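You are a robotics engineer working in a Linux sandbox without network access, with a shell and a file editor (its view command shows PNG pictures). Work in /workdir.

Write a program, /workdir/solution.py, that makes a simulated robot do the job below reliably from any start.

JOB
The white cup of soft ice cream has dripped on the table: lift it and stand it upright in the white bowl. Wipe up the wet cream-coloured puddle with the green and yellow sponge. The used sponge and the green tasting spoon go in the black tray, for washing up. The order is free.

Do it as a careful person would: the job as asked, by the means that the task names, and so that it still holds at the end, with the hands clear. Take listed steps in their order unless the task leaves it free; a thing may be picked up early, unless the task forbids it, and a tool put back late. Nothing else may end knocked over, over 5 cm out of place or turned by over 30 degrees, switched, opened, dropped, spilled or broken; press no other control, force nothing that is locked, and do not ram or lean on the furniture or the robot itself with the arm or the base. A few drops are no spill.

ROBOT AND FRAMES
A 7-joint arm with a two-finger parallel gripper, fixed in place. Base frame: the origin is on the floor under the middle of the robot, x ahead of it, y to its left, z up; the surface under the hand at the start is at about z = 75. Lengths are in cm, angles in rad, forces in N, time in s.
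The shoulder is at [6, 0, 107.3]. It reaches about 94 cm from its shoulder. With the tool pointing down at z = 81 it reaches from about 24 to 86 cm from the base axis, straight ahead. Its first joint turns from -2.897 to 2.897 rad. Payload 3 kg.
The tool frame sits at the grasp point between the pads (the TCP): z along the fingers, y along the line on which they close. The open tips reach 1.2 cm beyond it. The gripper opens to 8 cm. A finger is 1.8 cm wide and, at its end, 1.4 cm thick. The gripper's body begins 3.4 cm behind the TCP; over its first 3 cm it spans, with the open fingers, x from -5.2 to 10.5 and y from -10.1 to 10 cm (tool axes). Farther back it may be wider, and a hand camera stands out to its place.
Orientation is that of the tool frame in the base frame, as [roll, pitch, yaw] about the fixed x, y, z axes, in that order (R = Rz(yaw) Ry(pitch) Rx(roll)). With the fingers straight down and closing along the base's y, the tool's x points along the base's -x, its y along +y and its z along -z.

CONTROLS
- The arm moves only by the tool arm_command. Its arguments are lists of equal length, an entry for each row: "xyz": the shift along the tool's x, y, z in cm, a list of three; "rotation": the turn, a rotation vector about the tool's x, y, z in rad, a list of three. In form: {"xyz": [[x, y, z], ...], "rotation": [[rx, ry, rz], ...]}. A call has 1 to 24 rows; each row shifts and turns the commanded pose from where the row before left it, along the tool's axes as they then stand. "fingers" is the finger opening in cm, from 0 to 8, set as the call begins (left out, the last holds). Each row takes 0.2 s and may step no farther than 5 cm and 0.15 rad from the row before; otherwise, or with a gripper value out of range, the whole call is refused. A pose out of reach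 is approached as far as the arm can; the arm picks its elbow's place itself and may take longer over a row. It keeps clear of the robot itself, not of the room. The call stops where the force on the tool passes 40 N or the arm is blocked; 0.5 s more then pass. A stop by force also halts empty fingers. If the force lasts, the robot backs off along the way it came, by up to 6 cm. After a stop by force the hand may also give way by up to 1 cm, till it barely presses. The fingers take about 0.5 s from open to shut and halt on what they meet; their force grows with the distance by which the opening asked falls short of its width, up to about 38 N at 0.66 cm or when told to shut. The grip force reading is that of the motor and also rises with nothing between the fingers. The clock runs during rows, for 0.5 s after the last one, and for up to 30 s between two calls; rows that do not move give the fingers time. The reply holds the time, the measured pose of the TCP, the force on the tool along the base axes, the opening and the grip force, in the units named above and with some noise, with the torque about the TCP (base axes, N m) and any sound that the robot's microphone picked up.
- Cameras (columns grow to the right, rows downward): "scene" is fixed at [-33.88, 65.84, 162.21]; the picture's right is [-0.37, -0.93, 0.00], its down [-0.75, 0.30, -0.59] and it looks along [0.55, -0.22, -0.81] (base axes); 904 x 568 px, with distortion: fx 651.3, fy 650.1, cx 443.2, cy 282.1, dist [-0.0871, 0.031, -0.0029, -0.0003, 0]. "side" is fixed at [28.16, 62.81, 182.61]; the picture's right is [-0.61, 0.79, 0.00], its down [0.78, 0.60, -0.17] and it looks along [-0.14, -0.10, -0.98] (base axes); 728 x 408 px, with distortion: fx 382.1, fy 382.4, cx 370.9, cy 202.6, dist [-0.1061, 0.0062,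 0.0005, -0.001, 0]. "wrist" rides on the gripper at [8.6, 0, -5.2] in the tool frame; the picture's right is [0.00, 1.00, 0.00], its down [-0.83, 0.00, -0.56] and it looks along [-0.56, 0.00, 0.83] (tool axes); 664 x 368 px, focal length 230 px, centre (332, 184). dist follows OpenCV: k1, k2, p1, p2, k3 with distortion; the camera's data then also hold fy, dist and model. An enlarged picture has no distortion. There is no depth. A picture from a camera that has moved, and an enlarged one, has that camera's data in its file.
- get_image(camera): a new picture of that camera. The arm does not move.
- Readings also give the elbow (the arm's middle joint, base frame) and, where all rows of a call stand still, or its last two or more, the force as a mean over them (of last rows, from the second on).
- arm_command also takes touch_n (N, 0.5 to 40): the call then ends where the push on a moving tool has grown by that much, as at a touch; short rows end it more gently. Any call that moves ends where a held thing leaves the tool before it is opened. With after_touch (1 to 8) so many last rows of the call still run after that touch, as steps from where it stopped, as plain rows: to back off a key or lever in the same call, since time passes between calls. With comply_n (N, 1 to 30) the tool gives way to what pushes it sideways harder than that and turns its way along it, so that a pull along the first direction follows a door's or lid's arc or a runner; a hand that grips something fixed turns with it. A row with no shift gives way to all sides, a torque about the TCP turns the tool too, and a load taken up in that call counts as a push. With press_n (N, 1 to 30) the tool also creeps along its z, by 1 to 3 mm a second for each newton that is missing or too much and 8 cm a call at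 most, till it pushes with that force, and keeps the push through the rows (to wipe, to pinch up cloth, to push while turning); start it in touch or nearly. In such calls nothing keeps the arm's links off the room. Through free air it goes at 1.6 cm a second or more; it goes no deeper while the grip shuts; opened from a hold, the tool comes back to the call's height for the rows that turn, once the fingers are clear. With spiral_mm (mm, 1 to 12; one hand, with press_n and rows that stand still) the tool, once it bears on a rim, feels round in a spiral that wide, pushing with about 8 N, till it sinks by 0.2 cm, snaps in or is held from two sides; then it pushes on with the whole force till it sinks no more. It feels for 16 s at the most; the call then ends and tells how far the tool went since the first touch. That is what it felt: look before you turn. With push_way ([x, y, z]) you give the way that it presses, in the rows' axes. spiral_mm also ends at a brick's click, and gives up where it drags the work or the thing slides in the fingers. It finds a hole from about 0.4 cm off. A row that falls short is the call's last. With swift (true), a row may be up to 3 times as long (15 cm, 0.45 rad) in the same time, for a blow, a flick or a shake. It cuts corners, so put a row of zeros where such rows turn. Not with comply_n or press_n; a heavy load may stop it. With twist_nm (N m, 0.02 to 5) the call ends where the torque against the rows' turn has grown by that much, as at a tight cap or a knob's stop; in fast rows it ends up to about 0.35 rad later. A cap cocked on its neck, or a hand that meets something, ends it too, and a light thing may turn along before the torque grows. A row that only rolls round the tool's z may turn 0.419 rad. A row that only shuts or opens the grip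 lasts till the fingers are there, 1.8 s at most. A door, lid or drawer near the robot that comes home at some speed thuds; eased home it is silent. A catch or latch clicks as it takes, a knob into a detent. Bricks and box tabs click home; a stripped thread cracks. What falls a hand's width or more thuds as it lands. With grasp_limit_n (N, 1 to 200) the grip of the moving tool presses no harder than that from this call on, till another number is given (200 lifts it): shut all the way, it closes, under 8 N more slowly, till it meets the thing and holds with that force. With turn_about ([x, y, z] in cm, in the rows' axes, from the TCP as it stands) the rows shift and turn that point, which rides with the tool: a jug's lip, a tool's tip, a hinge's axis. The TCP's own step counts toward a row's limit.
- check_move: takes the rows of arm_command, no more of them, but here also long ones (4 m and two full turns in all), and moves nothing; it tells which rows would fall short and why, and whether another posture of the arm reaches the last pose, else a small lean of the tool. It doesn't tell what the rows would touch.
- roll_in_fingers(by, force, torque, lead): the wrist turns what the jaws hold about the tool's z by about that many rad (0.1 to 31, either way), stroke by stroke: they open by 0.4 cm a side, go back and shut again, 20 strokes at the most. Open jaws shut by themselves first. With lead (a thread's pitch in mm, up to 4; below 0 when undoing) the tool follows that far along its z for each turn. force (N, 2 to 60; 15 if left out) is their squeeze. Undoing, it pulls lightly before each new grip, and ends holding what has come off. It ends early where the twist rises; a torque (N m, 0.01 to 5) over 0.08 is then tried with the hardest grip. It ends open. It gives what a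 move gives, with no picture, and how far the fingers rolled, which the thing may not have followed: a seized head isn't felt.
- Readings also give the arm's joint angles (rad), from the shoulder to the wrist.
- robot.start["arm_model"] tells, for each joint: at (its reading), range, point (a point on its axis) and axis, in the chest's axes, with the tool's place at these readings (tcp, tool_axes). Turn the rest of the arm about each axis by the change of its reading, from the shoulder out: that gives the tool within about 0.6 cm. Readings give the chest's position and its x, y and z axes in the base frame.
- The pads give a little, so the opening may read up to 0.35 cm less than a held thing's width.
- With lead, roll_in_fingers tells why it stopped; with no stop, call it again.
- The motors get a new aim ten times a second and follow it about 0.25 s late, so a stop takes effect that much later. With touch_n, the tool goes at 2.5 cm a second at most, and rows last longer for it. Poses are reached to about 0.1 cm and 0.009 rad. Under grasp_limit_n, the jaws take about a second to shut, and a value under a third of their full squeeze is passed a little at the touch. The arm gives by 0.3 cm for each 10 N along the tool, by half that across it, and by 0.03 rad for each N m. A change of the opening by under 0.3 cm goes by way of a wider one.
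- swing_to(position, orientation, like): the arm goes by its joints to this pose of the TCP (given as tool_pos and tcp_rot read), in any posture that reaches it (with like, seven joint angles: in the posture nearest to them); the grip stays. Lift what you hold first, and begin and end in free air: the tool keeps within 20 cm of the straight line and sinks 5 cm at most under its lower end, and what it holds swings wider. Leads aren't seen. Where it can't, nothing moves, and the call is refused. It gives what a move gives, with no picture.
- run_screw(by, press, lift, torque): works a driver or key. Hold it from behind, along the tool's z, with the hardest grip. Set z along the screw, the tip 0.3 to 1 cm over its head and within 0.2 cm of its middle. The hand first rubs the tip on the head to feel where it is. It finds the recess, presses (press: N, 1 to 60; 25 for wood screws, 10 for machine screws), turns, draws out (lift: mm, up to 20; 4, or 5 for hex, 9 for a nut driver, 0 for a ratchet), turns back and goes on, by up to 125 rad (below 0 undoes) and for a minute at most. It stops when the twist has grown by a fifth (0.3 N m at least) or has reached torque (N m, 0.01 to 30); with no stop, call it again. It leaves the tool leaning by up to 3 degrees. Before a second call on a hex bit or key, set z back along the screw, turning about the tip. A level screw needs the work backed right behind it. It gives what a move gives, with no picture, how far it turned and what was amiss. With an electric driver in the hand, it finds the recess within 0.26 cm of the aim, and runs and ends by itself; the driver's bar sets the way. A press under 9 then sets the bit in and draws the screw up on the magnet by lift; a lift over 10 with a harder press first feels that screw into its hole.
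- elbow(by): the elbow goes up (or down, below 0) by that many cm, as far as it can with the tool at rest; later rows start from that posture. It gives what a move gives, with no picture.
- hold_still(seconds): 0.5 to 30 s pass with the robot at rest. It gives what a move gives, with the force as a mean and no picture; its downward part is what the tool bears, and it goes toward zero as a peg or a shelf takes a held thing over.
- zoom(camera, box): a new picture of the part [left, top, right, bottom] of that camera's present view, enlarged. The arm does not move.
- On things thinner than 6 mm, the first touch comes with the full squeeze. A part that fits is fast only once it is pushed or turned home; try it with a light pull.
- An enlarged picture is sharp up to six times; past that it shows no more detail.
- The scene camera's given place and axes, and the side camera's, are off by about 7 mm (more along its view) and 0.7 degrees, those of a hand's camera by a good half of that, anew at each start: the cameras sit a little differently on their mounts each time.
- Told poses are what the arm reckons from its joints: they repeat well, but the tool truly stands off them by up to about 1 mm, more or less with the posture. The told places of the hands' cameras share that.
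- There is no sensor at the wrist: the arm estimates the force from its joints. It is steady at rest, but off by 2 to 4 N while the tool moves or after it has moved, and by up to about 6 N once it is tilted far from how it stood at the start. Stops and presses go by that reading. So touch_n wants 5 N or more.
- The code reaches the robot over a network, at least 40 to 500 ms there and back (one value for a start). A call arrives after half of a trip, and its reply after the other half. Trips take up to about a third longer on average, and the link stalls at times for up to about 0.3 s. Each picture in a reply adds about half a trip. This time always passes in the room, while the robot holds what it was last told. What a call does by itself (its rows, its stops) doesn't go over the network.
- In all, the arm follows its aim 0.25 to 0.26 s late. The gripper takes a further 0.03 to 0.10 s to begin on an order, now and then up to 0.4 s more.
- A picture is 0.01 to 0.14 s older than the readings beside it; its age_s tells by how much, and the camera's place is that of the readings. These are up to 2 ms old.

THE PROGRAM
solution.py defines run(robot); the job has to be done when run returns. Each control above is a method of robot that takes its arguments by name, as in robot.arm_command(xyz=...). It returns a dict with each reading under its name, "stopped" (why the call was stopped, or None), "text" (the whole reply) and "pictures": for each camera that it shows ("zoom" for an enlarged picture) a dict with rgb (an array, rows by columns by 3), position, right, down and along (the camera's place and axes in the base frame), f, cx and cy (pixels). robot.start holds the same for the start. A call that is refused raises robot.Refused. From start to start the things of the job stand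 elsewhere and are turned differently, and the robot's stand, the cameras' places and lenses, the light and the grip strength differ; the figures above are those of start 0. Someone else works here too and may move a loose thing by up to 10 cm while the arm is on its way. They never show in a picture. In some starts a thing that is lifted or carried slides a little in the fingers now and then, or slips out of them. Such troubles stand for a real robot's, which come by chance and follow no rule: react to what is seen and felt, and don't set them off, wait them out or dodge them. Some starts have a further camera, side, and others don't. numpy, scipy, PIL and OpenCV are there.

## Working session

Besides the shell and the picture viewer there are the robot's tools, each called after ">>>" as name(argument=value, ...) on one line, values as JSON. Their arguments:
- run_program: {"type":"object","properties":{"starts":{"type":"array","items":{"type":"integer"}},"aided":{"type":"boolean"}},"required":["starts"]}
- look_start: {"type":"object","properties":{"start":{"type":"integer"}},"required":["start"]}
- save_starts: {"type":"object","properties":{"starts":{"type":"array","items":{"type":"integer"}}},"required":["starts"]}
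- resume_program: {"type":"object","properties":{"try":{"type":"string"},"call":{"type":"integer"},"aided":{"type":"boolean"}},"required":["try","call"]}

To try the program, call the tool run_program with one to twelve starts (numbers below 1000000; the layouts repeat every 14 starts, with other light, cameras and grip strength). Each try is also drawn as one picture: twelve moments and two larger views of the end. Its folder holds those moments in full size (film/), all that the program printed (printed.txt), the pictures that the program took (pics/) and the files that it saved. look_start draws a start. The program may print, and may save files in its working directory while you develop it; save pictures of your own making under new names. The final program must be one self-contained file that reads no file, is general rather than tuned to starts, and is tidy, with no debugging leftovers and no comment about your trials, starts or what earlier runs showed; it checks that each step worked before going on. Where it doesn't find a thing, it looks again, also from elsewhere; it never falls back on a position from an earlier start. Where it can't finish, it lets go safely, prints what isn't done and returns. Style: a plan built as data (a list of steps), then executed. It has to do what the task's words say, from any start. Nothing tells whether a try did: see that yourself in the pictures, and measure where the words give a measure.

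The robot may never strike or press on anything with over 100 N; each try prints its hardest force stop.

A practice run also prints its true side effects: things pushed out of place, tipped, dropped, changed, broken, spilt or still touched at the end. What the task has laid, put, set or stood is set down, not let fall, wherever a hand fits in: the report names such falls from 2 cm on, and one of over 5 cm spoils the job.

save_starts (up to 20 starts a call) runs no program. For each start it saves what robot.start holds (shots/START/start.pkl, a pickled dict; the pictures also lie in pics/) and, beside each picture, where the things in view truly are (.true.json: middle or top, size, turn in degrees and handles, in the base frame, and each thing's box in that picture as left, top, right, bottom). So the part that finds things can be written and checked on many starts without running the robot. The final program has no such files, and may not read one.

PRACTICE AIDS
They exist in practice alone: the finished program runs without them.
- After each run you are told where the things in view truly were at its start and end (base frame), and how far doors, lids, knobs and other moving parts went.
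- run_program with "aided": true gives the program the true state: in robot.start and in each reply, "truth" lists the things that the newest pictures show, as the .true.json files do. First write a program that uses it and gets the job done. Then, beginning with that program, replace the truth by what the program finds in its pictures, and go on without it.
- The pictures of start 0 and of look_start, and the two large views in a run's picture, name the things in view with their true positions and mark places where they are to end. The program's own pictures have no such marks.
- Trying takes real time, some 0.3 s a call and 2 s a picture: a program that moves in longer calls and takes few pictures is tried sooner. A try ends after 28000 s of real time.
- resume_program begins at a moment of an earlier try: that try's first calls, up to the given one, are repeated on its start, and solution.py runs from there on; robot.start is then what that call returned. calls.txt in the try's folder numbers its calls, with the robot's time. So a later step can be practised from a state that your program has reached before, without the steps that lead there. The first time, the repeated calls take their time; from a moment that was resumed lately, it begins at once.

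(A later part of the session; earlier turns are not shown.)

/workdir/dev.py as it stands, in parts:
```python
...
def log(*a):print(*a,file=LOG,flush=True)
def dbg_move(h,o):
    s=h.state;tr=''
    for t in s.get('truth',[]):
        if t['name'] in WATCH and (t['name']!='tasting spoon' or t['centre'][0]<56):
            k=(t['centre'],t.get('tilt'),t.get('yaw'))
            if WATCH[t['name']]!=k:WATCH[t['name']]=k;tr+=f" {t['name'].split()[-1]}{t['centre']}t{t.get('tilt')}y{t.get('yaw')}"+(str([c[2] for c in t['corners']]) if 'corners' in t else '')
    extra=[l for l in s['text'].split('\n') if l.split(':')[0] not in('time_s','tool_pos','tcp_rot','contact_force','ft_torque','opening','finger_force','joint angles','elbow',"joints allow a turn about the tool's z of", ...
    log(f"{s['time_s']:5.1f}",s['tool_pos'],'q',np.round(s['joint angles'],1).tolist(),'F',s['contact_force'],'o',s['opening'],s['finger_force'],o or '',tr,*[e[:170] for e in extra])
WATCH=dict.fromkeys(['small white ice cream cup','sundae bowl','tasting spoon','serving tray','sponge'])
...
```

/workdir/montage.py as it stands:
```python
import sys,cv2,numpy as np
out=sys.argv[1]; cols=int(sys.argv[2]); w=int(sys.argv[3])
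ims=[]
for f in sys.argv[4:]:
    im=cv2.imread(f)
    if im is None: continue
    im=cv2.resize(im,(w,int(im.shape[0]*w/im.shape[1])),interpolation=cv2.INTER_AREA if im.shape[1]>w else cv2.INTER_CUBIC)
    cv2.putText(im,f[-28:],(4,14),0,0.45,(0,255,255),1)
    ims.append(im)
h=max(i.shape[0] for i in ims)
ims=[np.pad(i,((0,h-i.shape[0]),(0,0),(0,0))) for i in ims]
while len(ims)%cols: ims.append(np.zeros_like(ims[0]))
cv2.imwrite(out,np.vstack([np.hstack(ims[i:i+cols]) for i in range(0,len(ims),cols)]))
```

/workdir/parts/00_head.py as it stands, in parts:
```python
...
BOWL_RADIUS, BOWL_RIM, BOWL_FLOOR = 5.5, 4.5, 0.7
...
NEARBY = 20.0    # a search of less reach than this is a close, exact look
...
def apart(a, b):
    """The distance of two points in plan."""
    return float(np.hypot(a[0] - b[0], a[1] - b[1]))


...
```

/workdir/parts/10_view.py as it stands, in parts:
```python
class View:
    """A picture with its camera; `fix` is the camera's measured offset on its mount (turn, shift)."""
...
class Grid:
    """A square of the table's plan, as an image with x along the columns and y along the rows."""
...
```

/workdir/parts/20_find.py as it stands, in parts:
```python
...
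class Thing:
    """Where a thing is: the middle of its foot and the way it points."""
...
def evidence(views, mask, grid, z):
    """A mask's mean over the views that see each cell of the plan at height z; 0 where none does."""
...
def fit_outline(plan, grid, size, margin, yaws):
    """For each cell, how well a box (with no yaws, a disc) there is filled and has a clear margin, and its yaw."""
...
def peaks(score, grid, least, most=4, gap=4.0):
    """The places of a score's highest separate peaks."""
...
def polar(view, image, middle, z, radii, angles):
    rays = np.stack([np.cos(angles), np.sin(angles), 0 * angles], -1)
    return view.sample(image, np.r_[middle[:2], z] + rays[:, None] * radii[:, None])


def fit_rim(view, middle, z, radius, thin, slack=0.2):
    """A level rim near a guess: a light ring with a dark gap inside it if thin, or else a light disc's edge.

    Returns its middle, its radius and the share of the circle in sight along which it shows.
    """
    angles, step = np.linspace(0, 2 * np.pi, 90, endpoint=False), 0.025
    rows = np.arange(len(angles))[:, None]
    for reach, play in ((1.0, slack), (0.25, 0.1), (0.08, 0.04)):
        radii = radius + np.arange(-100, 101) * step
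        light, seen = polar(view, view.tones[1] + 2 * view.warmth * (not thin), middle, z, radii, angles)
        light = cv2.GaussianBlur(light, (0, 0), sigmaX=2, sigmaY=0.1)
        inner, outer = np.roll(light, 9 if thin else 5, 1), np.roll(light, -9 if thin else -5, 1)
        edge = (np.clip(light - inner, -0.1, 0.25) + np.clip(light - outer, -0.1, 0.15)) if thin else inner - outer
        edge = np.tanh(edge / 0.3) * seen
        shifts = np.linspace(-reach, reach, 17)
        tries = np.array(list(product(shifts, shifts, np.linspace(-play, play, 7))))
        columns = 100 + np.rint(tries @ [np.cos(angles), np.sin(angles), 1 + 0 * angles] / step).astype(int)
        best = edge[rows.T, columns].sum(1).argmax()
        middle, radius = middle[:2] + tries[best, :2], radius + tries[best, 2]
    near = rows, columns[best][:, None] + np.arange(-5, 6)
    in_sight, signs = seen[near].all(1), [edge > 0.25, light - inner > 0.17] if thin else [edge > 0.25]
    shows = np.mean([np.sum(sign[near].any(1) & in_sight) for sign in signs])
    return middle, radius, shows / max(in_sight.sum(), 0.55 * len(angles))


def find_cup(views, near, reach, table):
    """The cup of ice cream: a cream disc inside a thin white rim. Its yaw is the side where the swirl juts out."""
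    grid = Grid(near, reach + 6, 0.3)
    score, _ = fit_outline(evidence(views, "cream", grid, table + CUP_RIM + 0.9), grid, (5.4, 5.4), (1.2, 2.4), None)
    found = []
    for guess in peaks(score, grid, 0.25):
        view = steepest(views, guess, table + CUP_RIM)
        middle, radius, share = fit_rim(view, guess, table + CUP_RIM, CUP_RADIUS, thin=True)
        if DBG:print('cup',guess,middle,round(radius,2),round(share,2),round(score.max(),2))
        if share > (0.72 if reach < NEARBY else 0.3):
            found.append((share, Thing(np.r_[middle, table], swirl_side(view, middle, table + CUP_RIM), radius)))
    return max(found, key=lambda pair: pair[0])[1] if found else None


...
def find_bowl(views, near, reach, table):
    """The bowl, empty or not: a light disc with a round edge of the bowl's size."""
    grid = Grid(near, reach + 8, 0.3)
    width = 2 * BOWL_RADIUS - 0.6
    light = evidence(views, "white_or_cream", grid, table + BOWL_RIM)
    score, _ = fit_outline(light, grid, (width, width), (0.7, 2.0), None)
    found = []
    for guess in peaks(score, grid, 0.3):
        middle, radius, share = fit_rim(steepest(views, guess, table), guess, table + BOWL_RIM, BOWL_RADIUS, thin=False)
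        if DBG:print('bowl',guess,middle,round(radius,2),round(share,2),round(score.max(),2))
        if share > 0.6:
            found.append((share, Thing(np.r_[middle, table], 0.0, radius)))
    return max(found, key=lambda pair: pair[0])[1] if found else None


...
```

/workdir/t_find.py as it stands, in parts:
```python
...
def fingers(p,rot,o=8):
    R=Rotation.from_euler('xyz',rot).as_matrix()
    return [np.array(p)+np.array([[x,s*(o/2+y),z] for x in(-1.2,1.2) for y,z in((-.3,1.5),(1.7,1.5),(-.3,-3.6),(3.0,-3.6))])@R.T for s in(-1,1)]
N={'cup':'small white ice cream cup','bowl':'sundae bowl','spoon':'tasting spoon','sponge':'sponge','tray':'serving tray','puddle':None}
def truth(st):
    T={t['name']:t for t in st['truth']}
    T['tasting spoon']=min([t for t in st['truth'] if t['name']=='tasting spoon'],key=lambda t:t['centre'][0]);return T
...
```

```bash
cd /workdir && cat > lg.sh <<'EOF'
#!/bin/bash
# lg.sh RUN : log without finder candidates
grep -v '^cup \[\|^bowl \[\|^sponge \[\|^spoon \[\|^puddle \[' runs/$1*/log.txt | sed 's/ mean force.*//; s/tNoneyNone//; s/array//; s/ q \[[^]]*\]//' | cut -c1-${2:-200}
EOF
chmod +x lg.sh; ./lg.sh 008 | sed -n 14,75p
```

```text
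CAL [-0.    0.   -0.    0.2   0.29 -0.39] 74.98433801245416 638
FOUND cup 5 (([28.54, 47.33, 74.98]), 215, 3.53) err +0.14 +0.03
FOUND bowl 5 (([31.19, 80.14, 74.98]), 0, 5.55) err +0.09 +0.14
FOUND spoon 5 (([46.18, 52.38, 74.98]), 112, 0.0) err +0.18 +0.08
FOUND sponge 5 (([ 4.6 , 75.53, 74.98]), 127, 0.0) err +0.10 -0.07
tray [10.76 35.08] 0.45 0.97 0.93
FOUND tray 5 (([10.76, 35.08, 74.98]), 95, 0.0) err +1.06 +1.28
FOUND puddle 5 (([29.82, 64.37, 74.98]), 0, 4.31) 
===== stand the cup in the bowl False
 24.9 [27.49, 78.27, 94.89] F [-0.2, 1.5, -0.2] o 8.0 0.1 swing 
FOUND bowl 1 (([31.15, 80.09, 74.98]), 0, 5.55) err +0.05 +0.09
 28.4 [24.6, 46.04, 94.8] F [-0.4, 0.8, -1.5] o 8.0 0.1 swing 
FOUND cup 1 (([28.4 , 47.4 , 74.98]), 60, 3.55) err -0.00 +0.10
FOUND cup 1 (([28.42, 47.38, 74.98]), 60, 3.55) err +0.02 +0.08
FOUND spoon 1 (([46.15, 52.43, 74.98]), 112, 0.0) err +0.15 +0.13
tray [10.96 35.08] 0.39 0.49 0.44
FOUND tray 1 (([10.96, 35.08, 74.98]), 91, 0.0) err +1.26 +1.28
 30.8 [28.17, 47.34, 91.59] F [-0.5, 0.2, -1.1] o 8.0 0.1 swing 
FOUND cup 1 (([28.39, 47.38, 74.98]), 60, 3.56) err -0.01 +0.08
 32.9 [28.09, 47.33, 85.52] F [-0.9, 0.9, 0.3] o 8.0 0.1 {'fingers': 8.0} 
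FOUND cup 1 (([28.4 , 47.33, 74.98]), 60, 3.6) err -0.00 +0.03
 34.5 [28.12, 47.18, 81.64] F [-1.0, 0.2, -0.8] o 8.0 0.1 {'fingers': 8.0} 
FOUND cup 1 (([28.43, 47.4 , 74.98]), 60, 3.52) err +0.03 +0.10
 37.6 [28.11, 47.19, 81.65] F [-0.4, -0.5, -1.5] o 6.65 10.4 {'fingers': 0, 'grasp_limit_n': 12} 
 38.9 [28.09, 47.17, 83.62] F [0.0, -0.3, -2.8] o 6.65 10.3   cup[28.4, 47.2, 82.4]t0y-133.0
SETBACK no clear way for the cup
 42.3 [28.1, 47.2, 83.62] F [0.7, 0.0, -2.4] o 6.65 10.5   cup[28.4, 47.3, 82.4]t0y-133.0
 43.6 [28.15, 47.32, 86.06] F [-0.2, 0.6, -3.2] o 6.65 10.3   cup[28.5, 47.4, 84.8]t0y-133.0
 44.5 [28.12, 47.21, 86.09] F [-0.6, 0.9, -2.4] o 6.65 10.7   cup[28.4, 47.3, 84.8]t0y-133.0
 48.0 [28.1, 47.21, 82.39] F [-0.3, -0.9, -1.8] o 6.65 10.4 {'touch_n': 5}  cup[28.4, 47.3, 81.1]t0y-133.0
 51.9 [28.02, 47.2, 81.65] F [0.6, -0.1, 0.1] o 6.65 10.5 {'touch_n': 5}  cup[28.3, 47.3, 80.4]t0y-133.0 stopped in row 16: the force on the tool changed by as much as was asked; the commanded pose no
 54.6 [28.03, 47.2, 81.65] F [0.5, 0.7, -0.9] o 8.0 0.1 {'fingers': 8.0, 'grasp_limit_n': 200}  cup[28.3, 47.2, 80.4]t0y-133.0
 56.6 [26.55, 46.75, 90.88] F [-1.0, 0.4, -1.1] o 8.0 0.1  
 59.5 [27.42, 78.22, 94.88] F [0.5, -0.2, -1.3] o 8.0 0.1 swing 
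FOUND bowl 1 (([31.15, 80.1 , 74.98]), 0, 5.55) err +0.05 +0.10
 63.0 [24.35, 45.86, 94.8] F [0.6, 2.0, -0.3] o 8.0 0.2 swing 
FOUND cup 1 (([28.36, 47.33, 74.98]), 60, 3.55) err +0.06 +0.13
FOUND cup 1 (([28.39, 47.31, 74.98]), 60, 3.55) err +0.09 +0.11
FOUND spoon 1 (([46.15, 52.41, 74.98]), 112, 0.0) err +0.15 +0.11
tray [10.96 35.08] 0.4 0.51 0.45
FOUND tray 1 (([10.96, 35.08, 74.98]), 91, 0.0) err +1.26 +1.28
 65.4 [28.09, 47.23, 91.6] F [-0.5, 0.9, -0.7] o 8.0 0.1 swing 
FOUND cup 1 (([28.35, 47.32, 74.98]), 60, 3.55) err +0.05 +0.12
 67.5 [28.09, 47.3, 85.57] F [-0.7, 0.8, -0.7] o 8.0 0.1 {'fingers': 8.0} 
FOUND cup 1 (([28.39, 47.3 , 74.98]), 60, 3.56) err +0.09 +0.10
 69.2 [28.1, 47.2, 81.6] F [0.3, -0.3, 0.0] o 8.0 0.1 {'fingers': 8.0} 
FOUND cup 1 (([28.36, 47.36, 74.98]), 60, 3.52) err +0.06 +0.16
 72.1 [28.12, 47.2, 81.55] F [-1.6, 0.2, -0.5] o 6.65 10.1 {'fingers': 0, 'grasp_limit_n': 12} 
 73.3 [28.15, 47.21, 83.6] F [0.2, 0.4, -3.5] o 6.65 9.5   cup[28.4, 47.3, 82.4]t0y-133.0
SETBACK no clear way for the cup
 76.8 [28.16, 47.23, 83.61] F [0.2, 0.8, -3.7] o 6.65 9.7   cup[28.4, 47.3, 82.5]t0y-133.0
 78.0 [28.16, 47.23, 86.02] F [-0.4, 0.5, -3.2] o 6.65 9.0   cup[28.4, 47.3, 84.9]t0y-133.0
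 79.0 [28.15, 47.24, 86.02] F [-0.7, 0.4, -3.3] o 6.65 9.3  
 82.5 [28.16, 47.24, 82.51] F [0.2, 0.5, -2.3] o 6.65 9.6 {'touch_n': 5}  cup[28.4, 47.3, 81.4]t0y-133.0
 87.2 [28.06, 47.24, 81.54] F [-0.9, 0.2, -0.2] o 6.65 9.3 {'touch_n': 5}  cup[28.3, 47.3, 80.4]t0y-133.0 stopped in row 20: the force on the tool changed by as much as was asked; the commanded pose n
 90.2 [28.06, 47.24, 81.54] F [-0.5, 0.3, -1.0] o 8.0 0.0 {'fingers': 8.0, 'grasp_limit_n': 200} 
 92.2 [26.62, 46.85, 90.81] F [0.1, -0.1, -1.9] o 8.0 0.1  
 95.1 [27.46, 78.21, 94.78] F [0.5, 0.3, -0.7] o 8.0 0.1 swing 
FOUND bowl 1 (([31.14, 80.05, 74.98]), 0, 5.55) err +0.04 +0.05
 98.6 [24.38, 45.93, 94.85] F [0.3, 1.2, -0.4] o 8.0 0.0 swing 
FOUND cup 1 (([28.4 , 47.37, 74.98]), 60, 3.55) err +0.10 +0.07
FOUND cup 1 (([28.41, 47.39, 74.98]), 60, 3.54) err +0.11 +0.09
```

```bash
cd /workdir && ./lg.sh 008 190 | awk '/===== put the spoon in the tray False/{f=1} /===== look the table over True/{f=0} f' | grep -v 'FOUND cup\|FOUND bowl' | cut -c1-185; ./lg.sh 008 400 | grep -B3 -A3 "isn't where" | head -12
```

```text
===== put the spoon in the tray False
142.5 [6.56, 34.86, 94.87] F [0.3, 1.4, -1.0] o 7.96 0.0 swing 
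tray [ 9.96 34.48] 0.6 0.98 0.96
FOUND tray 1 (([ 9.96, 34.48, 74.98]), 94, 0.0) err +0.26 +0.68
146.1 [41.95, 51.96, 94.83] F [1.1, 0.2, -1.2] o 7.96 0.1 swing 
FOUND spoon 1 (([46.07, 52.42, 74.98]), 113, 0.0) err +0.07 +0.12
FOUND spoon 1 (([46.07, 52.42, 74.98]), 113, 0.0) err +0.07 +0.12
149.1 [45.89, 52.76, 86.27] F [0.0, 0.7, -1.1] o 7.96 0.0 swing 
FOUND spoon 1 (([46.08, 52.47, 74.98]), 113, 0.0) err +0.08 +0.17
152.0 [46.03, 52.74, 80.17] F [-0.1, 0.7, -0.4] o 3.06 0.0 {'fingers': 3.0} 
FOUND spoon 1 (([46.03, 52.56, 74.98]), 113, 0.0) err +0.03 +0.26
153.7 [45.89, 52.81, 76.69] F [0.5, 1.6, 0.9] o 3.06 0.0 {'fingers': 3.0} 
FOUND spoon 1 (([45.99, 52.68, 74.98]), 113, 0.0) err -0.01 +0.38
157.8 [45.94, 52.78, 76.2] F [0.2, 1.2, 0.4] o 3.06 0.0 {'touch_n': 5}  stopped in row 14: the force on the tool changed by as much as was asked; the commanded pose now lies on the row'
158.8 [45.96, 52.79, 76.33] F [0.0, 1.0, 0.7] o 3.06 0.0  
161.4 [45.96, 52.79, 76.32] F [0.0, 1.1, 0.7] o 0.62 19.5 {'fingers': 0, 'grasp_limit_n': 20}  spoon[46.2, 52.4, 75.3]t0y113.0
162.6 [45.93, 52.77, 78.25] F [0.1, 1.9, -0.3] o 0.62 19.1   spoon[46.1, 52.3, 77.2]t0y113.0
168.2 [9.08, 42.08, 85.18] F [0.1, 1.2, -0.4] o 0.62 20.1   spoon[9.6, 42.1, 84.1]t1y-176.0
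169.2 [9.15, 41.94, 85.16] F [0.7, 0.2, -1.8] o 0.62 19.8   spoon[9.6, 42.0, 84.1]t1y-176.0
tray [ 9.96 34.28] 0.5 0.81 0.74
FOUND tray 1 (([ 9.96, 34.28, 74.98]), 92, 0.0) err +0.26 +0.48
171.2 [9.03, 41.97, 80.7] F [0.9, 0.7, -0.7] o 0.62 20.4   spoon[9.5, 42.0, 79.6]t1y-176.0
172.2 [9.22, 41.93, 81.07] F [-0.5, 0.3, -1.6] o 0.62 19.5   spoon[9.7, 42.0, 80.0]t1y-176.0
175.6 [9.19, 41.94, 77.45] F [-0.1, 0.4, 0.3] o 0.62 19.6 {'touch_n': 5}  spoon[9.7, 42.0, 76.4]t1y-176.0
179.2 [9.19, 41.88, 76.68] F [0.8, 0.7, 0.8] o 0.62 20.1 {'touch_n': 5}  spoon[9.7, 41.9, 75.6]t0y-176.0 stopped in row 14: the force on the tool changed by as much as was asked; the co
182.0 [9.19, 41.88, 76.68] F [1.5, 0.8, -0.2] o 3.01 0.1 {'fingers': 3.0, 'grasp_limit_n': 200} 
184.6 [9.23, 41.89, 88.73] F [-0.9, 1.8, -1.1] o 3.01 0.0  
186.9 [5.84, 34.24, 94.87] F [-0.8, 0.5, -1.7] o 3.01 0.0 swing 
tray [10.16 34.48] 0.56 0.91 0.87
FOUND tray 1 (([10.16, 34.48, 74.98]), 94, 0.0) err +0.46 +0.68
FOUND spoon 1 (([ 9.76, 42.03, 75.38]), -177, 0.0) err +0.06 +0.13
===== wipe up the puddle False
190.3 [1.71, 72.59, 94.88] F [1.0, 0.6, -0.4] o 3.01 0.0 swing 
FOUND sponge 1 (([ 4.56, 75.62, 74.98]), 127, 0.0) err +0.06 +0.02
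FOUND sponge 1 (([ 4.56, 75.62, 74.98]), 126, 0.0) err +0.06 +0.02
193.2 [4.6, 75.64, 87.6] F [1.5, 1.3, -0.3] o 3.01 0.2 swing 
FOUND sponge 1 (([ 4.57, 75.6 , 74.98]), 127, 0.0) err +0.07 +0.00
195.3 [4.52, 75.57, 81.66] F [0.0, -0.2, 1.0] o 7.98 0.0 {'fingers': 8.0} 
FOUND sponge 1 (([ 4.22, 76.1 , 74.98]), 127, 0.0) err -0.28 +0.50
197.2 [4.26, 76.12, 77.54] F [-0.4, 0.9, 0.8] o 7.98 0.0 {'fingers': 8.0} 
FOUND sponge 1 None 
202.0 [4.25, 76.04, 77.68] F [0.7, 2.5, 2.1] o 3.22 10.0 {'fingers': 0, 'grasp_limit_n': 15}  sponge[4.6, 75.7, 76.7][75.4, 75.4, 75.5, 75.5]
203.2 [4.25, 76.06, 79.43] F [0.2, 0.9, -0.6] o 2.88 10.4   sponge[4.6, 75.7, 78.1][76.9, 76.8, 77.1, 77.1]
207.5 [26.92, 68.02, 93.87] F [0.3, 2.1, -1.5] o 2.69 12.1   sponge[27.3, 67.6, 92.5][91.2, 91.1, 91.5, 91.5]
208.6 [27.18, 68.03, 93.76] F [-0.9, 0.2, -0.2] o 2.69 12.1   sponge[27.5, 67.6, 92.4][91.1, 91.0, 91.4, 91.4]
FOUND spoon 1 None 
SETBACK no room to wipe
213.7 [27.17, 68.04, 93.77] F [-1.0, 0.9, -0.5] o 2.69 11.7  
216.9 [4.28, 76.18, 82.09] F [0.8, 1.0, -0.3] o 2.69 11.9   sponge[4.6, 75.8, 80.7][79.4, 79.4, 79.7, 79.7]
217.9 [4.2, 76.05, 82.06] F [0.8, 1.8, -0.6] o 2.69 12.2   sponge[4.5, 75.7, 80.7][79.4, 79.4, 79.7, 79.7]
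221.3 [4.23, 76.04, 78.35] F [-0.1, 1.4, 0.5] o 2.69 11.9 {'touch_n': 5}  sponge[4.6, 75.6, 77.0][75.7, 75.7, 76.0, 76.0]
226.1 [4.19, 76.18, 77.73] F [1.5, -0.7, 2.4] o 2.71 13.0 {'touch_n': 5}  sponge[4.6, 75.7, 76.7][75.5, 75.5, 75.6, 75.6] stopped in row 20: the force on the tool changed by as much as 
229.0 [4.2, 76.08, 77.49] F [0.6, 0.2, 0.0] o 8.0 0.0 {'fingers': 8.0, 'grasp_limit_n': 200}  sponge[4.6, 75.7, 76.6][75.3, 75.3, 76.7, 75.3]
231.2 [4.15, 76.02, 88.73] F [0.2, 0.8, -1.0] o 8.0 0.1  
233.6 [1.26, 73.24, 94.81] F [-0.1, -0.2, -0.5] o 8.0 0.1 swing 
FOUND sponge 1 (([ 4.63, 75.7 , 74.98]), 127, 0.0) err +0.03 -0.00
FOUND sponge 1 (([ 4.64, 75.7 , 74.98]), 127, 0.0) err +0.04 -0.00
236.5 [4.62, 75.73, 87.66] F [-0.2, 0.8, 0.7] o 8.0 0.1 swing 
FOUND sponge 1 (([ 4.65, 75.7 , 74.98]), 127, 0.0) err +0.05 -0.00
238.6 [4.68, 75.71, 81.58] F [0.2, 1.2, -0.4] o 8.0 0.0 {'fingers': 8.0} 
FOUND sponge 1 (([ 4.36, 76.11, 74.98]), 127, 0.0) err -0.24 +0.41
240.6 [4.29, 76.08, 77.51] F [0.4, 1.2, 0.0] o 8.0 0.1 {'fingers': 8.0} 
FOUND sponge 1 None 
245.5 [4.33, 76.07, 77.67] F [1.6, 1.9, 3.2] o 3.27 10.0 {'fingers': 0, 'grasp_limit_n': 15}  sponge[4.6, 75.7, 76.7][75.4, 75.4, 75.5, 75.5]
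246.7 [4.35, 76.06, 79.54] F [0.0, 1.2, -1.3] o 2.9 10.7   sponge[4.6, 75.7, 78.2][77.0, 76.9, 77.2, 77.2]
251.0 [27.0, 68.01, 93.71] F [-0.3, 2.0, 0.1] o 2.65 13.0   sponge[27.3, 67.7, 92.3][91.0, 91.0, 91.4, 91.3]
FOUND spoon 1 None 
254.0 [37.14, 66.72, 82.14] F [1.7, 1.5, 0.0] o 2.65 12.2   sponge[37.3, 66.3, 80.7][79.5, 79.4, 79.8, 79.8]
255.4 [37.2, 66.68, 78.36] F [0.1, 1.4, -0.1] o 2.65 12.8   sponge[37.4, 66.3, 77.0][75.7, 75.6, 76.0, 76.0]
257.0 [37.24, 66.65, 77.83] F [0.8, 1.8, 3.1] o 2.67 13.9 {'press_n': 6.0}  sponge[37.4, 66.3, 76.8][75.5, 75.4, 75.7, 75.7]
262.6 [28.82, 63.48, 77.34] F [-5.3, -2.5, 6.8] o 2.69 14.2 {'press_n': 6.0}  sponge[28.8, 63.0, 76.7][75.7, 77.8, 77.7, 75.7]
265.2 [36.93, 66.73, 77.41] F [-4.7, -0.8, 6.1] o 2.69 14.1 {'press_n': 6.0}  sponge[36.9, 66.2, 76.7][75.7, 77.8, 77.8, 75.7]
270.8 [28.63, 64.35, 77.36] F [-4.6, -1.6, 7.1] o 2.69 14.4 {'press_n': 6.0}  sponge[28.6, 63.8, 76.7][75.7, 77.8, 77.7, 75.7]
273.4 [36.78, 67.54, 77.37] F [-5.0, -1.4, 7.1] o 2.69 14.8 {'press_n': 6.0}  sponge[36.7, 67.0, 76.7][75.8, 77.8, 77.8, 75.7]
279.0 [29.05, 63.5, 77.39] F [-4.5, 0.3, 6.8] o 2.69 13.7 {'press_n': 6.0}  sponge[29.0, 63.0, 76.7][75.7, 77.8, 77.8, 75.7]
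281.6 [37.23, 66.71, 77.46] F [-4.0, -0.8, 6.5] o 2.69 14.3 {'press_n': 6.0}  sponge[37.2, 66.2, 76.7][75.7, 77.8, 77.8, 75.7]
287.2 [28.61, 64.3, 77.39] F [-5.0, -0.3, 6.6] o 2.69 13.8 {'press_n': 6.0}  sponge[28.6, 63.8, 76.7][75.7, 77.8, 77.8, 75.7]
289.8 [36.69, 67.57, 77.43] F [-4.3, -0.6, 5.4] o 2.69 13.8 {'press_n': 6.0}  sponge[36.7, 67.1, 76.7][75.8, 77.8, 77.8, 75.7]
291.0 [36.97, 67.46, 80.11] F [0.2, 2.4, -1.8] o 2.65 12.3   sponge[37.1, 67.1, 78.7][77.5, 77.4, 77.8, 77.7]
293.3 [28.04, 68.68, 93.8] F [0.9, 2.2, -0.1] o 2.65 11.7   sponge[28.2, 68.3, 92.4][91.1, 91.0, 91.4, 91.4]
film 1.0 [0.1  0.7  0.96]
===== put the sponge in the tray False
298.2 [10.34, 33.44, 85.47] F [1.4, 2.8, -1.6] o 2.65 11.9   sponge[10.7, 33.5, 84.0][83.1, 82.7, 82.6, 83.0]
tray [10.16 34.48] 0.37 0.46 0.39
FOUND tray 1 (([10.16, 34.48, 74.98]), 94, 0.0) err +0.46 +0.68
300.2 [10.17, 33.47, 82.09] F [-0.3, 1.8, -0.2] o 2.65 12.4   sponge[10.6, 33.5, 80.6][79.7, 79.3, 79.3, 79.7]
301.2 [10.16, 33.51, 82.42] F [0.5, 1.5, -1.1] o 2.65 12.5   sponge[10.6, 33.5, 81.0][80.1, 79.6, 79.6, 80.1]
304.6 [10.21, 33.51, 78.84] F [0.7, 1.1, -0.7] o 2.65 12.9 {'touch_n': 5}  sponge[10.6, 33.5, 77.4][76.5, 76.1, 76.1, 76.5]
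308.2 [10.18, 33.56, 78.2] F [0.8, 0.9, 2.7] o 2.67 13.7 {'touch_n': 5}  sponge[10.6, 33.6, 77.1][76.0, 75.9, 75.9, 76.0] stopped in row 14: the force on the tool changed by as much as 
311.1 [10.24, 33.51, 78.12] F [-1.3, 2.0, 0.1] o 8.0 0.0 {'fingers': 8.0, 'grasp_limit_n': 200}  sponge[10.6, 33.5, 77.0][75.7, 75.7, 75.7, 77.1]
313.1 [10.19, 33.54, 88.83] F [0.2, 1.3, -0.3] o 8.0 0.1  
315.6 [6.06, 34.27, 94.85] F [-0.2, 1.1, -2.0] o 8.0 0.0 swing 
tray [ 9.56 34.28] 0.47 0.72 0.69
FOUND tray 1 (([ 9.56, 34.28, 74.98]), 93, 0.0) err -0.14 +0.48
FOUND sponge 1 (([10.63, 33.59, 75.38]), 4, 0.0) err +0.03 +0.09
FOUND tray 1 (([10.96, 35.08, 74.98]), 91, 0.0) err +1.26 +1.28
101.0 [28.11, 47.29, 91.57] F [-1.0, 0.2, -2.1] o 8.0 0.1 swing  cup[27.2, 37.5, 80.4]t0y-135.0
FOUND cup 1 None 
SETBACK the cup isn't where it was
104.0 [28.13, 47.29, 91.58] F [-1.5, 0.7, -2.2] o 8.0 0.1  
106.9 [27.39, 78.15, 94.82] F [0.8, 0.2, -1.0] o 8.0 0.1 swing 
FOUND bowl 1 (([31.12, 80.06, 74.98]), 0, 5.55) err +0.02 +0.06
```

```bash
cd /workdir && sed -i 's/\*\[e\[:170\] for e in extra\]/*[e[:330] for e in extra]/' dev.py; grep -n '^20[3-8]\.\|^25[1-4]\.\|^193\|^236' runs/008_start0/log.txt | cut -c1-130; grep -rh "commanded pose now" runs/008_start0/*.txt | head -1 | cut -c150-600; ls runs/008_start0/; grep -n ' 20[6-9]\.\| 21[0-4]\.' runs/008_start0/calls.txt
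```

```text
250:193.2 [4.6, 75.64, 87.6] q [1.6, 0.9, 0.1, 1.2, -0.0, 1.0, -0.6] F [1.5, 1.3, -0.3] o 3.01 0.2 swing 
260:203.2 [4.25, 76.06, 79.43] q [1.6, 1.0, 0.0, 1.2, -0.0, 0.9, -0.6] F [0.2, 0.9, -0.6] o 2.88 10.4   sponge[4.6, 75.7, 78.1]tNo
261:207.5 [26.92, 68.02, 93.87] q [1.3, 0.6, 0.0, 1.5, 0.0, 1.0, -0.9] F [0.3, 2.1, -1.5] o 2.69 12.1   sponge[27.3, 67.6, 92.5]tN
262:208.6 [27.18, 68.03, 93.76] q [1.3, 0.6, 0.0, 1.5, 0.0, 1.0, -0.9] F [-0.9, 0.2, -0.2] o 2.69 12.1   sponge[27.5, 67.6, 92.4]t
285:236.5 [4.62, 75.73, 87.66] q [1.6, 0.9, 0.0, 1.2, -0.0, 1.0, -0.6] F [-0.2, 0.8, 0.7] o 8.0 0.1 swing 
296:251.0 [27.0, 68.01, 93.71] q [1.3, 0.6, 0.0, 1.5, -0.0, 1.0, -0.9] F [-0.3, 2.0, 0.1] o 2.65 13.0   sponge[27.3, 67.7, 92.3]tN
302:254.0 [37.14, 66.72, 82.14] q [1.2, 0.9, -0.1, 1.4, 0.1, 0.9, -0.8] F [1.7, 1.5, 0.0] o 2.65 12.2   sponge[37.3, 66.3, 80.7]tN
ped in row 16: the force on the tool changed by as much as was asked; the commanded pose now lies on the row's line, as far along as the tool got
calls.txt
film
film.png
log.txt
pics
printed.txt
solution.py
140:140 207.5 s arm_command
141:141 208.6 s arm_command
142:142 208.8 s get_image
143:143 211.5 s get_image
144:144 211.9 s zoom
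145:145 213.7 s arm_command
```

```bash
cd /workdir && sed -n '263,274p;297,301p' runs/008_start0/log.txt | cut -c1-150; ls runs/008_start0/pics | grep wrist.png | wc -l; python3 - <<'EOF'
import glob,json
for f in sorted(glob.glob('runs/008_start0/pics/*wrist.json')):
    d=json.load(open(f))
    p=d['position']
    if abs(p[2]-99)<0.4:print(f,p)
EOF
```

```text
FOUND cup 1 None 
bowl [34.52 80.76] [35.08 79.64] 5.57 0.55 0.34
bowl [31.82 61.56] [32.02 62.05] 5.19 0.62 0.34
FOUND bowl 1 (array([32.02, 62.05, 74.98]), 0, 5.19) err +0.92 -17.95
FOUND spoon 1 None 
SETBACK no room to wipe
213.7 [27.17, 68.04, 93.77] q [1.3, 0.6, 0.0, 1.5, 0.0, 1.0, -0.9] F [-1.0, 0.9, -0.5] o 2.69 11.7   mean force: [-0.93, 0.7, -0.64]
216.9 [4.28, 76.18, 82.09] q [1.6, 1.0, 0.0, 1.2, -0.0, 1.0, -0.6] F [0.8, 1.0, -0.3] o 2.69 11.9   sponge[4.6, 75.8, 80.7]tNoneyNone[79.4, 79.4, 79.7
217.9 [4.2, 76.05, 82.06] q [1.6, 1.0, 0.0, 1.2, -0.0, 1.0, -0.6] F [0.8, 1.8, -0.6] o 2.69 12.2   sponge[4.5, 75.7, 80.7]tNoneyNone[79.4, 79.4, 79.7,
221.3 [4.23, 76.04, 78.35] q [1.6, 1.1, 0.0, 1.2, -0.1, 0.9, -0.6] F [-0.1, 1.4, 0.5] o 2.69 11.9 {'touch_n': 5}  sponge[4.6, 75.6, 77.0]tNoneyNone[75
226.1 [4.19, 76.18, 77.73] q [1.6, 1.1, 0.0, 1.1, -0.1, 0.9, -0.6] F [1.5, -0.7, 2.4] o 2.71 13.0 {'touch_n': 5}  sponge[4.6, 75.7, 76.7]tNoneyNone[75
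229.0 [4.2, 76.08, 77.49] q [1.6, 1.1, 0.1, 1.1, -0.1, 0.9, -0.6] F [0.6, 0.2, 0.0] o 8.0 0.0 {'fingers': 8.0, 'grasp_limit_n': 200}  sponge[4.6, 75.7
FOUND cup 1 None 
bowl [34.69 80.77] [33.69 81.15] 5.84 0.56 0.35
bowl [31.69 61.57] [31.98 61.99] 5.23 0.59 0.35
FOUND bowl 1 None 
FOUND spoon 1 None 
167
runs/008_start0/pics/169_wrist.json [32.5, 61.15, 99.03]
runs/008_start0/pics/170_wrist.json [32.5, 61.16, 99.03]
runs/008_start0/pics/197_wrist.json [32.28, 61.14, 98.99]
runs/008_start0/pics/213_wrist.json [31.39, 60.69, 99.06]
```

```bash
cd /workdir && cat > t_bowl.py <<'EOF'
from t_find import *
rows={True:[],False:[]}
for s in [2,3,4,7,11,13,14,15]:
    o=pickle.load(open(f'runs/004_start{s}/out.pkl','rb'));V=o['views'];T=truth(o['start']);c=T[N['bowl']]['centre']
    mk=lambda v:View(v['pic'],o['fix']['wrist'],fingers(v['tool_pos'],v['tcp_rot']))
    for v in V:
        if v['cam']!='wrist' or v['pic']['rgb'].shape[1]<600 or 'zoom' in v['tag']:continue
        vw=mk(v);grid=Grid([27,60],36,.3)
        score,_=fit_outline(evidence([vw],'white_or_cream',grid,75+BOWL_RIM),grid,(10.4,10.4),(.7,2),None)
        for g in peaks(score,grid,.3):
            m,r,sh=fit_rim(vw,g,75+BOWL_RIM,BOWL_RADIUS,False)
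            w,seen=polar(vw,vw.warmth,m,75+BOWL_RIM,r-np.array([.3,.5]),np.arange(0,6.28,.1))
            ok=apart(m,c)<1
            if ok or sh>.45:rows[ok].append((round(sh,2),round(r,2),round(float(np.median(w[seen])),3),s,v['tag'][:4],round(apart(m,c),1)))
for k in rows:print(k,*[' '.join(map(str,r))+' |' for r in sorted(rows[k])])
EOF
python3 t_bowl.py
```

```text
True 0.56 5.55 -0.025 2 spon 0.2 | 0.73 5.59 -0.005 2 s4 0.2 | 0.77 5.56 0.054 15 s4 0.2 | 0.77 5.59 -0.027 2 s0 0.2 | 0.78 5.57 0.041 4 s1 0.4 | 0.95 5.67 0.035 11 s1 0.3 | 0.96 5.53 0.055 7 spon 0.1 | 0.96 5.55 0.054 7 s0 0.1 | 0.97 5.6 0.05 14 s0 0.5 | 0.98 5.6 -0.026 2 s3 0.2 | 0.98 5.61 0.046 7 s1 0.2 | 0.99 5.57 0.033 11 s0 0.2 | 0.99 5.57 0.049 3 s0 0.2 | 0.99 5.57 0.051 4 s0 0.3 | 0.99 5.59 -0.03 2 sund 0.2 | 1.0 5.44 0.052 13 s1 0.5 | 1.0 5.51 0.045 7 smal 0.0 | 1.0 5.51 0.048 4 sund 0.1 | 1.0 5.51 0.048 7 tast 0.0 | 1.0 5.51 0.054 4 spon 0.1 | 1.0 5.52 0.032 11 spon 0.1 | 1.0 5.52 0.049 7 sund 0.0 | 1.0 5.52 0.05 3 s4 0.2 | 1.0 5.52 0.051 4 s4 0.1 | 1.0 5.53 0.039 11 sund 0.1 | 1.0 5.53 0.049 4 tast 0.1 | 1.0 5.53 0.049 7 s4 0.0 | 1.0 5.53 0.054 13 s4 0.2 | 1.0 5.54 0.047 11 s4 0.1 | 1.0 5.55 0.036 7 s3 0.0 | 1.0 5.55 0.04 11 s3 0.1 | 1.0 5.55 0.046 14 sund 0.2 | 1.0 5.55 0.048 3 s3 0.3 | 1.0 5.55 0.049 3 sund 0.2 | 1.0 5.55 0.051 3 s1 0.2 | 1.0 5.55 0.051 3 smal 0.1 | 1.0 5.55 0.052 11 tast 0.2 | 1.0 5.55 0.053 13 sund 0.2 | 1.0 5.55 0.055 15 s3 0.1 | 1.0 5.55 0.06 15 sund 0.1 | 1.0 5.55 0.06 15 tast 0.3 | 1.0 5.57 0.047 14 spon 0.4 | 1.0 5.57 0.049 4 s3 0.1 | 1.0 5.57 0.049 14 tast 0.3 | 1.0 5.57 0.051 13 s3 0.2 | 1.0 5.57 0.054 15 s0 0.2 | 1.0 5.57 0.055 3 tast 0.3 | 1.0 5.58 0.047 14 s3 0.3 | 1.0 5.58 0.049 14 s4 0.2 | 1.0 5.61 0.052 13 s0 0.3 | 1.0 5.72 0.038 14 s1 0.6 |
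False 0.45 5.51 -0.001 7 sund 12.7 | 0.46 5.16 -0.003 2 s0 21.1 | 0.46 5.16 0.007 3 serv 16.7 | 0.46 5.23 -0.001 3 s1 16.8 | 0.46 5.23 -0.0 7 s1 17.9 | 0.46 5.27 -0.02 2 tast 21.0 | 0.46 5.27 0.067 15 spon 23.4 | 0.46 5.62 -0.005 4 s1 22.3 | 0.47 5.23 0.002 2 s3 18.8 | 0.47 5.69 -0.0 2 s1 24.8 | 0.47 5.84 -0.004 4 s4 18.0 | 0.47 5.84 -0.001 11 s1 23.0 | 0.48 5.16 0.004 4 s0 21.0 | 0.48 5.17 0.009 13 s3 32.7 | 0.48 5.22 -0.002 2 s0 37.6 | 0.48 5.23 -0.002 2 serv 20.9 | 0.48 5.47 0.001 2 s1 36.6 | 0.48 5.59 -0.005 13 tast 18.7 | 0.48 5.59 0.012 15 s0 33.0 | 0.48 5.64 0.004 11 s0 34.5 | 0.48 5.67 -0.006 15 s1 23.7 | 0.48 5.67 -0.003 13 s0 21.8 | 0.48 5.74 -0.004 2 smal 20.1 | 0.49 5.45 0.001 4 smal 21.5 | 0.49 5.6 -0.001 3 smal 16.1 | 0.49 5.72 0.004 7 s1 26.1 | 0.49 5.77 -0.0 14 tast 16.3 | 0.49 5.78 -0.003 15 sund 14.4 | 0.5 5.16 -0.002 3 s0 18.5 | 0.5 5.16 -0.001 2 s0 22.5 | 0.5 5.17 -0.004 14 s0 17.2 | 0.5 5.37 -0.004 7 s4 13.8 | 0.5 5.42 0.0 14 s1 32.1 | 0.5 5.61 -0.001 14 smal 20.4 | 0.5 5.79 0.0 15 s1 30.2 | 0.5 5.83 -0.001 4 s4 16.9 | 0.5 5.84 -0.002 13 smal 17.8 | 0.5 5.84 -0.001 15 s4 20.3 | 0.51 5.16 -0.002 7 s0 14.1 | 0.51 5.26 0.031 14 s1 28.1 | 0.51 5.27 0.002 3 smal 14.0 | 0.51 5.29 0.003 7 s3 26.5 | 0.51 5.42 -0.001 15 s4 21.5 | 0.51 5.47 -0.001 15 smal 23.0 | 0.51 5.77 0.0 3 s4 21.1 | 0.51 5.81 -0.002 3 smal 14.4 | 0.52 5.16 -0.002 4 serv 18.7 | 0.52 5.17 0.0 11 s3 18.3 | 0.52 5.19 -0.002 13 s1 20.4 | 0.52 5.27 0.0 4 smal 17.7 | 0.52 5.28 0.017 13 s2 32.5 | 0.52 5.32 0.001 2 s3 20.3 | 0.52 5.36 0.004 11 serv 20.9 | 0.52 5.49 -0.001 15 s3 19.6 | 0.52 5.61 0.005 14 smal 32.7 | 0.52 5.69 0.003 3 s3 17.3 | 0.52 5.77 -0.003 3 s4 16.6 | 0.53 5.16 0.004 11 s2 19.1 | 0.53 5.25 0.0 15 s0 23.0 | 0.53 5.28 0.043 3 serv 3.1 | 0.53 5.29 -0.001 4 s3 17.0 | 0.53 5.37 0.025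 13 s1 32.8 | 0.53 5.4 -0.003 7 s4 12.1 | 0.53 5.41 0.031 4 s0 31.6 | 0.53 5.53 -0.001 11 smal 34.5 | 0.53 5.59 0.001 13 spon 21.9 | 0.53 5.84 -0.004 13 tast 17.5 | 0.53 5.84 -0.001 2 s4 20.8 | 0.54 5.16 0.005 13 s3 36.0 | 0.54 5.48 -0.001 15 serv 24.8 | 0.54 5.65 -0.003 11 s4 18.1 | 0.54 5.73 0.038 14 serv 30.1 | 0.54 5.8 -0.005 14 sund 14.1 | 0.54 5.83 -0.003 14 s4 14.9 | 0.55 5.54 0.024 13 serv 33.8 | 0.55 5.71 0.1 3 s3 18.3 | 0.56 5.16 -0.001 11 s0 19.2 | 0.56 5.16 0.001 4 smal 32.9 | 0.56 5.16 0.052 7 sund 28.4 | 0.56 5.27 -0.002 13 smal 21.1 | 0.56 5.32 0.002 3 s3 20.2 | 0.56 5.44 0.008 3 sund 14.3 | 0.56 5.64 0.021 15 s1 33.4 | 0.56 5.76 -0.0 13 spon 19.2 | 0.56 5.83 0.001 15 smal 19.0 | 0.56 5.84 0.004 7 s3 24.7 | 0.57 5.16 -0.002 13 s0 18.7 | 0.57 5.16 -0.001 11 s1 22.0 | 0.57 5.16 0.068 2 spon 20.3 | 0.57 5.22 0.001 4 s0 19.6 | 0.57 5.23 0.035 15 s1 20.0 | 0.57 5.31 0.0 7 s3 12.6 | 0.57 5.35 -0.001 14 s3 15.7 | 0.57 5.55 0.008 15 serv 33.1 | 0.57 5.57 -0.003 2 serv 40.4 | 0.57 5.73 0.03 4 s4 33.1 | 0.57 5.77 -0.001 13 s1 22.2 | 0.58 5.16 -0.004 11 smal 18.9 | 0.58 5.23 0.001 13 s3 17.2 | 0.58 5.26 -0.004 11 s0 20.9 | 0.58 5.35 0.008 4 sund 24.5 | 0.58 5.49 0.001 14 spon 15.8 | 0.58 5.52 0.005 7 smal 16.4 | 0.58 5.68 0.0 11 smal 32.4 | 0.58 5.77 0.027 4 serv 35.1 | 0.58 5.78 -0.004 14 sund 14.0 | 0.59 5.16 0.028 4 s1 25.8 | 0.59 5.23 0.031 7 s4 28.2 | 0.59 5.63 0.004 14 s0 34.6 | 0.59 5.76 0.002 11 serv 35.1 | 0.6 5.16 0.009 13 s2 35.6 | 0.6 5.16 0.03 3 s1 30.9 | 0.6 5.19 0.004 14 serv 32.7 | 0.6 5.36 0.018 15 sund 19.1 | 0.6 5.47 -0.003 15 smal 33.7 | 0.6 5.74 -0.002 15 serv 34.3 | 0.61 5.16 0.045 13 tast 35.6 | 0.61 5.17 0.002 14 s3 33.9 | 0.61 5.39 0.001 11 serv 20.9 | 0.61 5.45 0.003 14 s0 31.5 | 0.61 5.53 0.0 14 smal 34.6 | 0.62 5.16 0.016 3 s0 15.9 | 0.62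 5.16 0.029 3 s1 14.3 | 0.62 5.19 0.03 4 s3 33.4 | 0.62 5.23 -0.022 2 tast 37.6 | 0.62 5.43 0.001 4 smal 32.6 | 0.62 5.43 0.002 15 s3 20.8 | 0.62 5.71 0.046 3 s4 19.4 | 0.62 5.84 0.004 7 smal 27.2 | 0.63 5.16 -0.002 13 sund 15.9 | 0.63 5.4 0.008 13 smal 31.9 | 0.63 5.69 0.032 14 s4 33.4 | 0.64 5.37 -0.002 11 s1 30.4 | 0.66 5.22 0.012 4 serv 33.2 | 0.66 5.33 0.003 7 s0 27.7 | 0.66 5.7 -0.006 15 serv 24.0 | 0.67 5.17 0.009 13 s0 35.2 | 0.67 5.28 0.004 11 s3 34.0 | 0.67 5.39 0.001 7 spon 12.2 | 0.67 5.5 0.02 4 s1 32.4 | 0.67 5.65 0.013 4 spon 17.6 | 0.67 5.84 0.001 13 s4 18.1 | 0.68 5.16 0.025 15 smal 34.5 | 0.68 5.22 0.041 15 spon 2.7 | 0.68 5.47 0.003 13 smal 36.0 | 0.69 5.64 0.044 11 s4 33.3 | 0.73 5.16 0.04 3 spon 3.0 | 0.73 5.41 0.035 13 spon 2.2 | 0.73 5.41 0.04 15 s3 35.9 | 0.73 5.6 0.035 13 spon 32.0 | 0.75 5.16 0.024 14 s2 34.0 | 0.79 5.19 0.04 11 s3 33.7 | 0.8 5.36 0.019 13 s4 35.6 |
```

```bash
cd /workdir && python3 - <<'EOF'
p='parts/20_find.py';s=open(p).read()
a=s[s.index("    in_sight, signs ="):s.index("def find_cup(")]
s=s.replace(a,'''    in_sight, shows = seen[near].all(1), (edge > 0.25)[near].any(1)
    if thin:
        shows = 0.5 * shows + 0.5 * (light - inner > 0.17)[near].any(1)
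    else:
        shows &= polar(view, view.white, middle, z, radius - np.array([0.2, 0.35, 0.5]), angles)[0].mean(1) > -0.3
    return middle, radius, np.sum(shows * in_sight) / max(in_sight.sum(), 0.55 * len(angles))


''')
open(p,'w').write(s)
p='t_bowl.py';s=open(p).read()
s=s.replace("if ok or sh>.45","if (ok and sh<.97) or (not ok and sh>.5)")
open(p,'w').write(s)
EOF
python3 t_bowl.py
```

```text
True 0.0 5.55 -0.025 2 spon 0.2 | 0.0 5.59 -0.03 2 sund 0.2 | 0.47 5.6 -0.026 2 s3 0.2 | 0.63 5.59 -0.027 2 s0 0.2 | 0.73 5.59 -0.005 2 s4 0.2 | 0.77 5.56 0.054 15 s4 0.2 | 0.78 5.57 0.041 4 s1 0.4 | 0.95 5.67 0.035 11 s1 0.3 | 0.96 5.53 0.055 7 spon 0.1 | 0.96 5.55 0.054 7 s0 0.1 | 0.97 5.6 0.05 14 s0 0.5 |
False 0.51 5.26 0.031 14 s1 28.1 | 0.52 5.5 0.02 4 s1 32.4 | 0.57 5.23 0.035 15 s1 20.0 | 0.59 5.16 0.028 4 s1 25.8 | 0.6 5.16 0.03 3 s1 30.9 |
```

```bash
cd /workdir && python3 - <<'EOF'
p='parts/20_find.py';s=open(p).read()
s=s.replace('''        shows &= polar(view, view.white, middle, z, radius - np.array([0.2, 0.35, 0.5]), angles)[0].mean(1) > -0.3
''','''        within, _ = polar(view, view.white_or_cream, middle, z, radius - np.array([0.2, 0.35, 0.5]), angles)
        shows &= within.mean(1) > -0.3
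''')
s=s.replace('''        if share > 0.6:
            found.append((share, Thing(np.r_[middle, table], 0.0, radius)))''','''        if share > (0.7 if reach < NEARBY else 0.55) and abs(radius - BOWL_RADIUS) < 0.25:
            found.append((share, Thing(np.r_[middle, table], 0.0, radius)))''')
open(p,'w').write(s)
EOF
python3 t_bowl.py; python3 montage.py v/a.png 3 640 runs/004_start2/pics/$(ls runs/004_start2/pics | grep wrist.png | sed -n 9p) runs/008_start0/pics/169_wrist.png runs/008_start0/pics/213_wrist.png $(ls runs/008_start0/pics/*.png | awk -F/ '$4>="214" && $4<"235"' | head -6)
```

```text
True 0.56 5.55 -0.025 2 spon 0.2 | 0.73 5.59 -0.005 2 s4 0.2 | 0.77 5.56 0.054 15 s4 0.2 | 0.77 5.59 -0.027 2 s0 0.2 | 0.78 5.57 0.041 4 s1 0.4 | 0.95 5.67 0.035 11 s1 0.3 | 0.96 5.53 0.055 7 spon 0.1 | 0.96 5.55 0.054 7 s0 0.1 | 0.97 5.6 0.05 14 s0 0.5 |
False 0.51 5.26 0.031 14 s1 28.1 | 0.52 5.19 0.04 11 s3 33.7 | 0.52 5.5 0.02 4 s1 32.4 | 0.52 5.57 -0.003 2 serv 40.4 | 0.55 5.71 0.1 3 s3 18.3 | 0.57 5.23 0.035 15 s1 20.0 | 0.59 5.16 0.028 4 s1 25.8 | 0.6 5.16 0.03 3 s1 30.9 |
```

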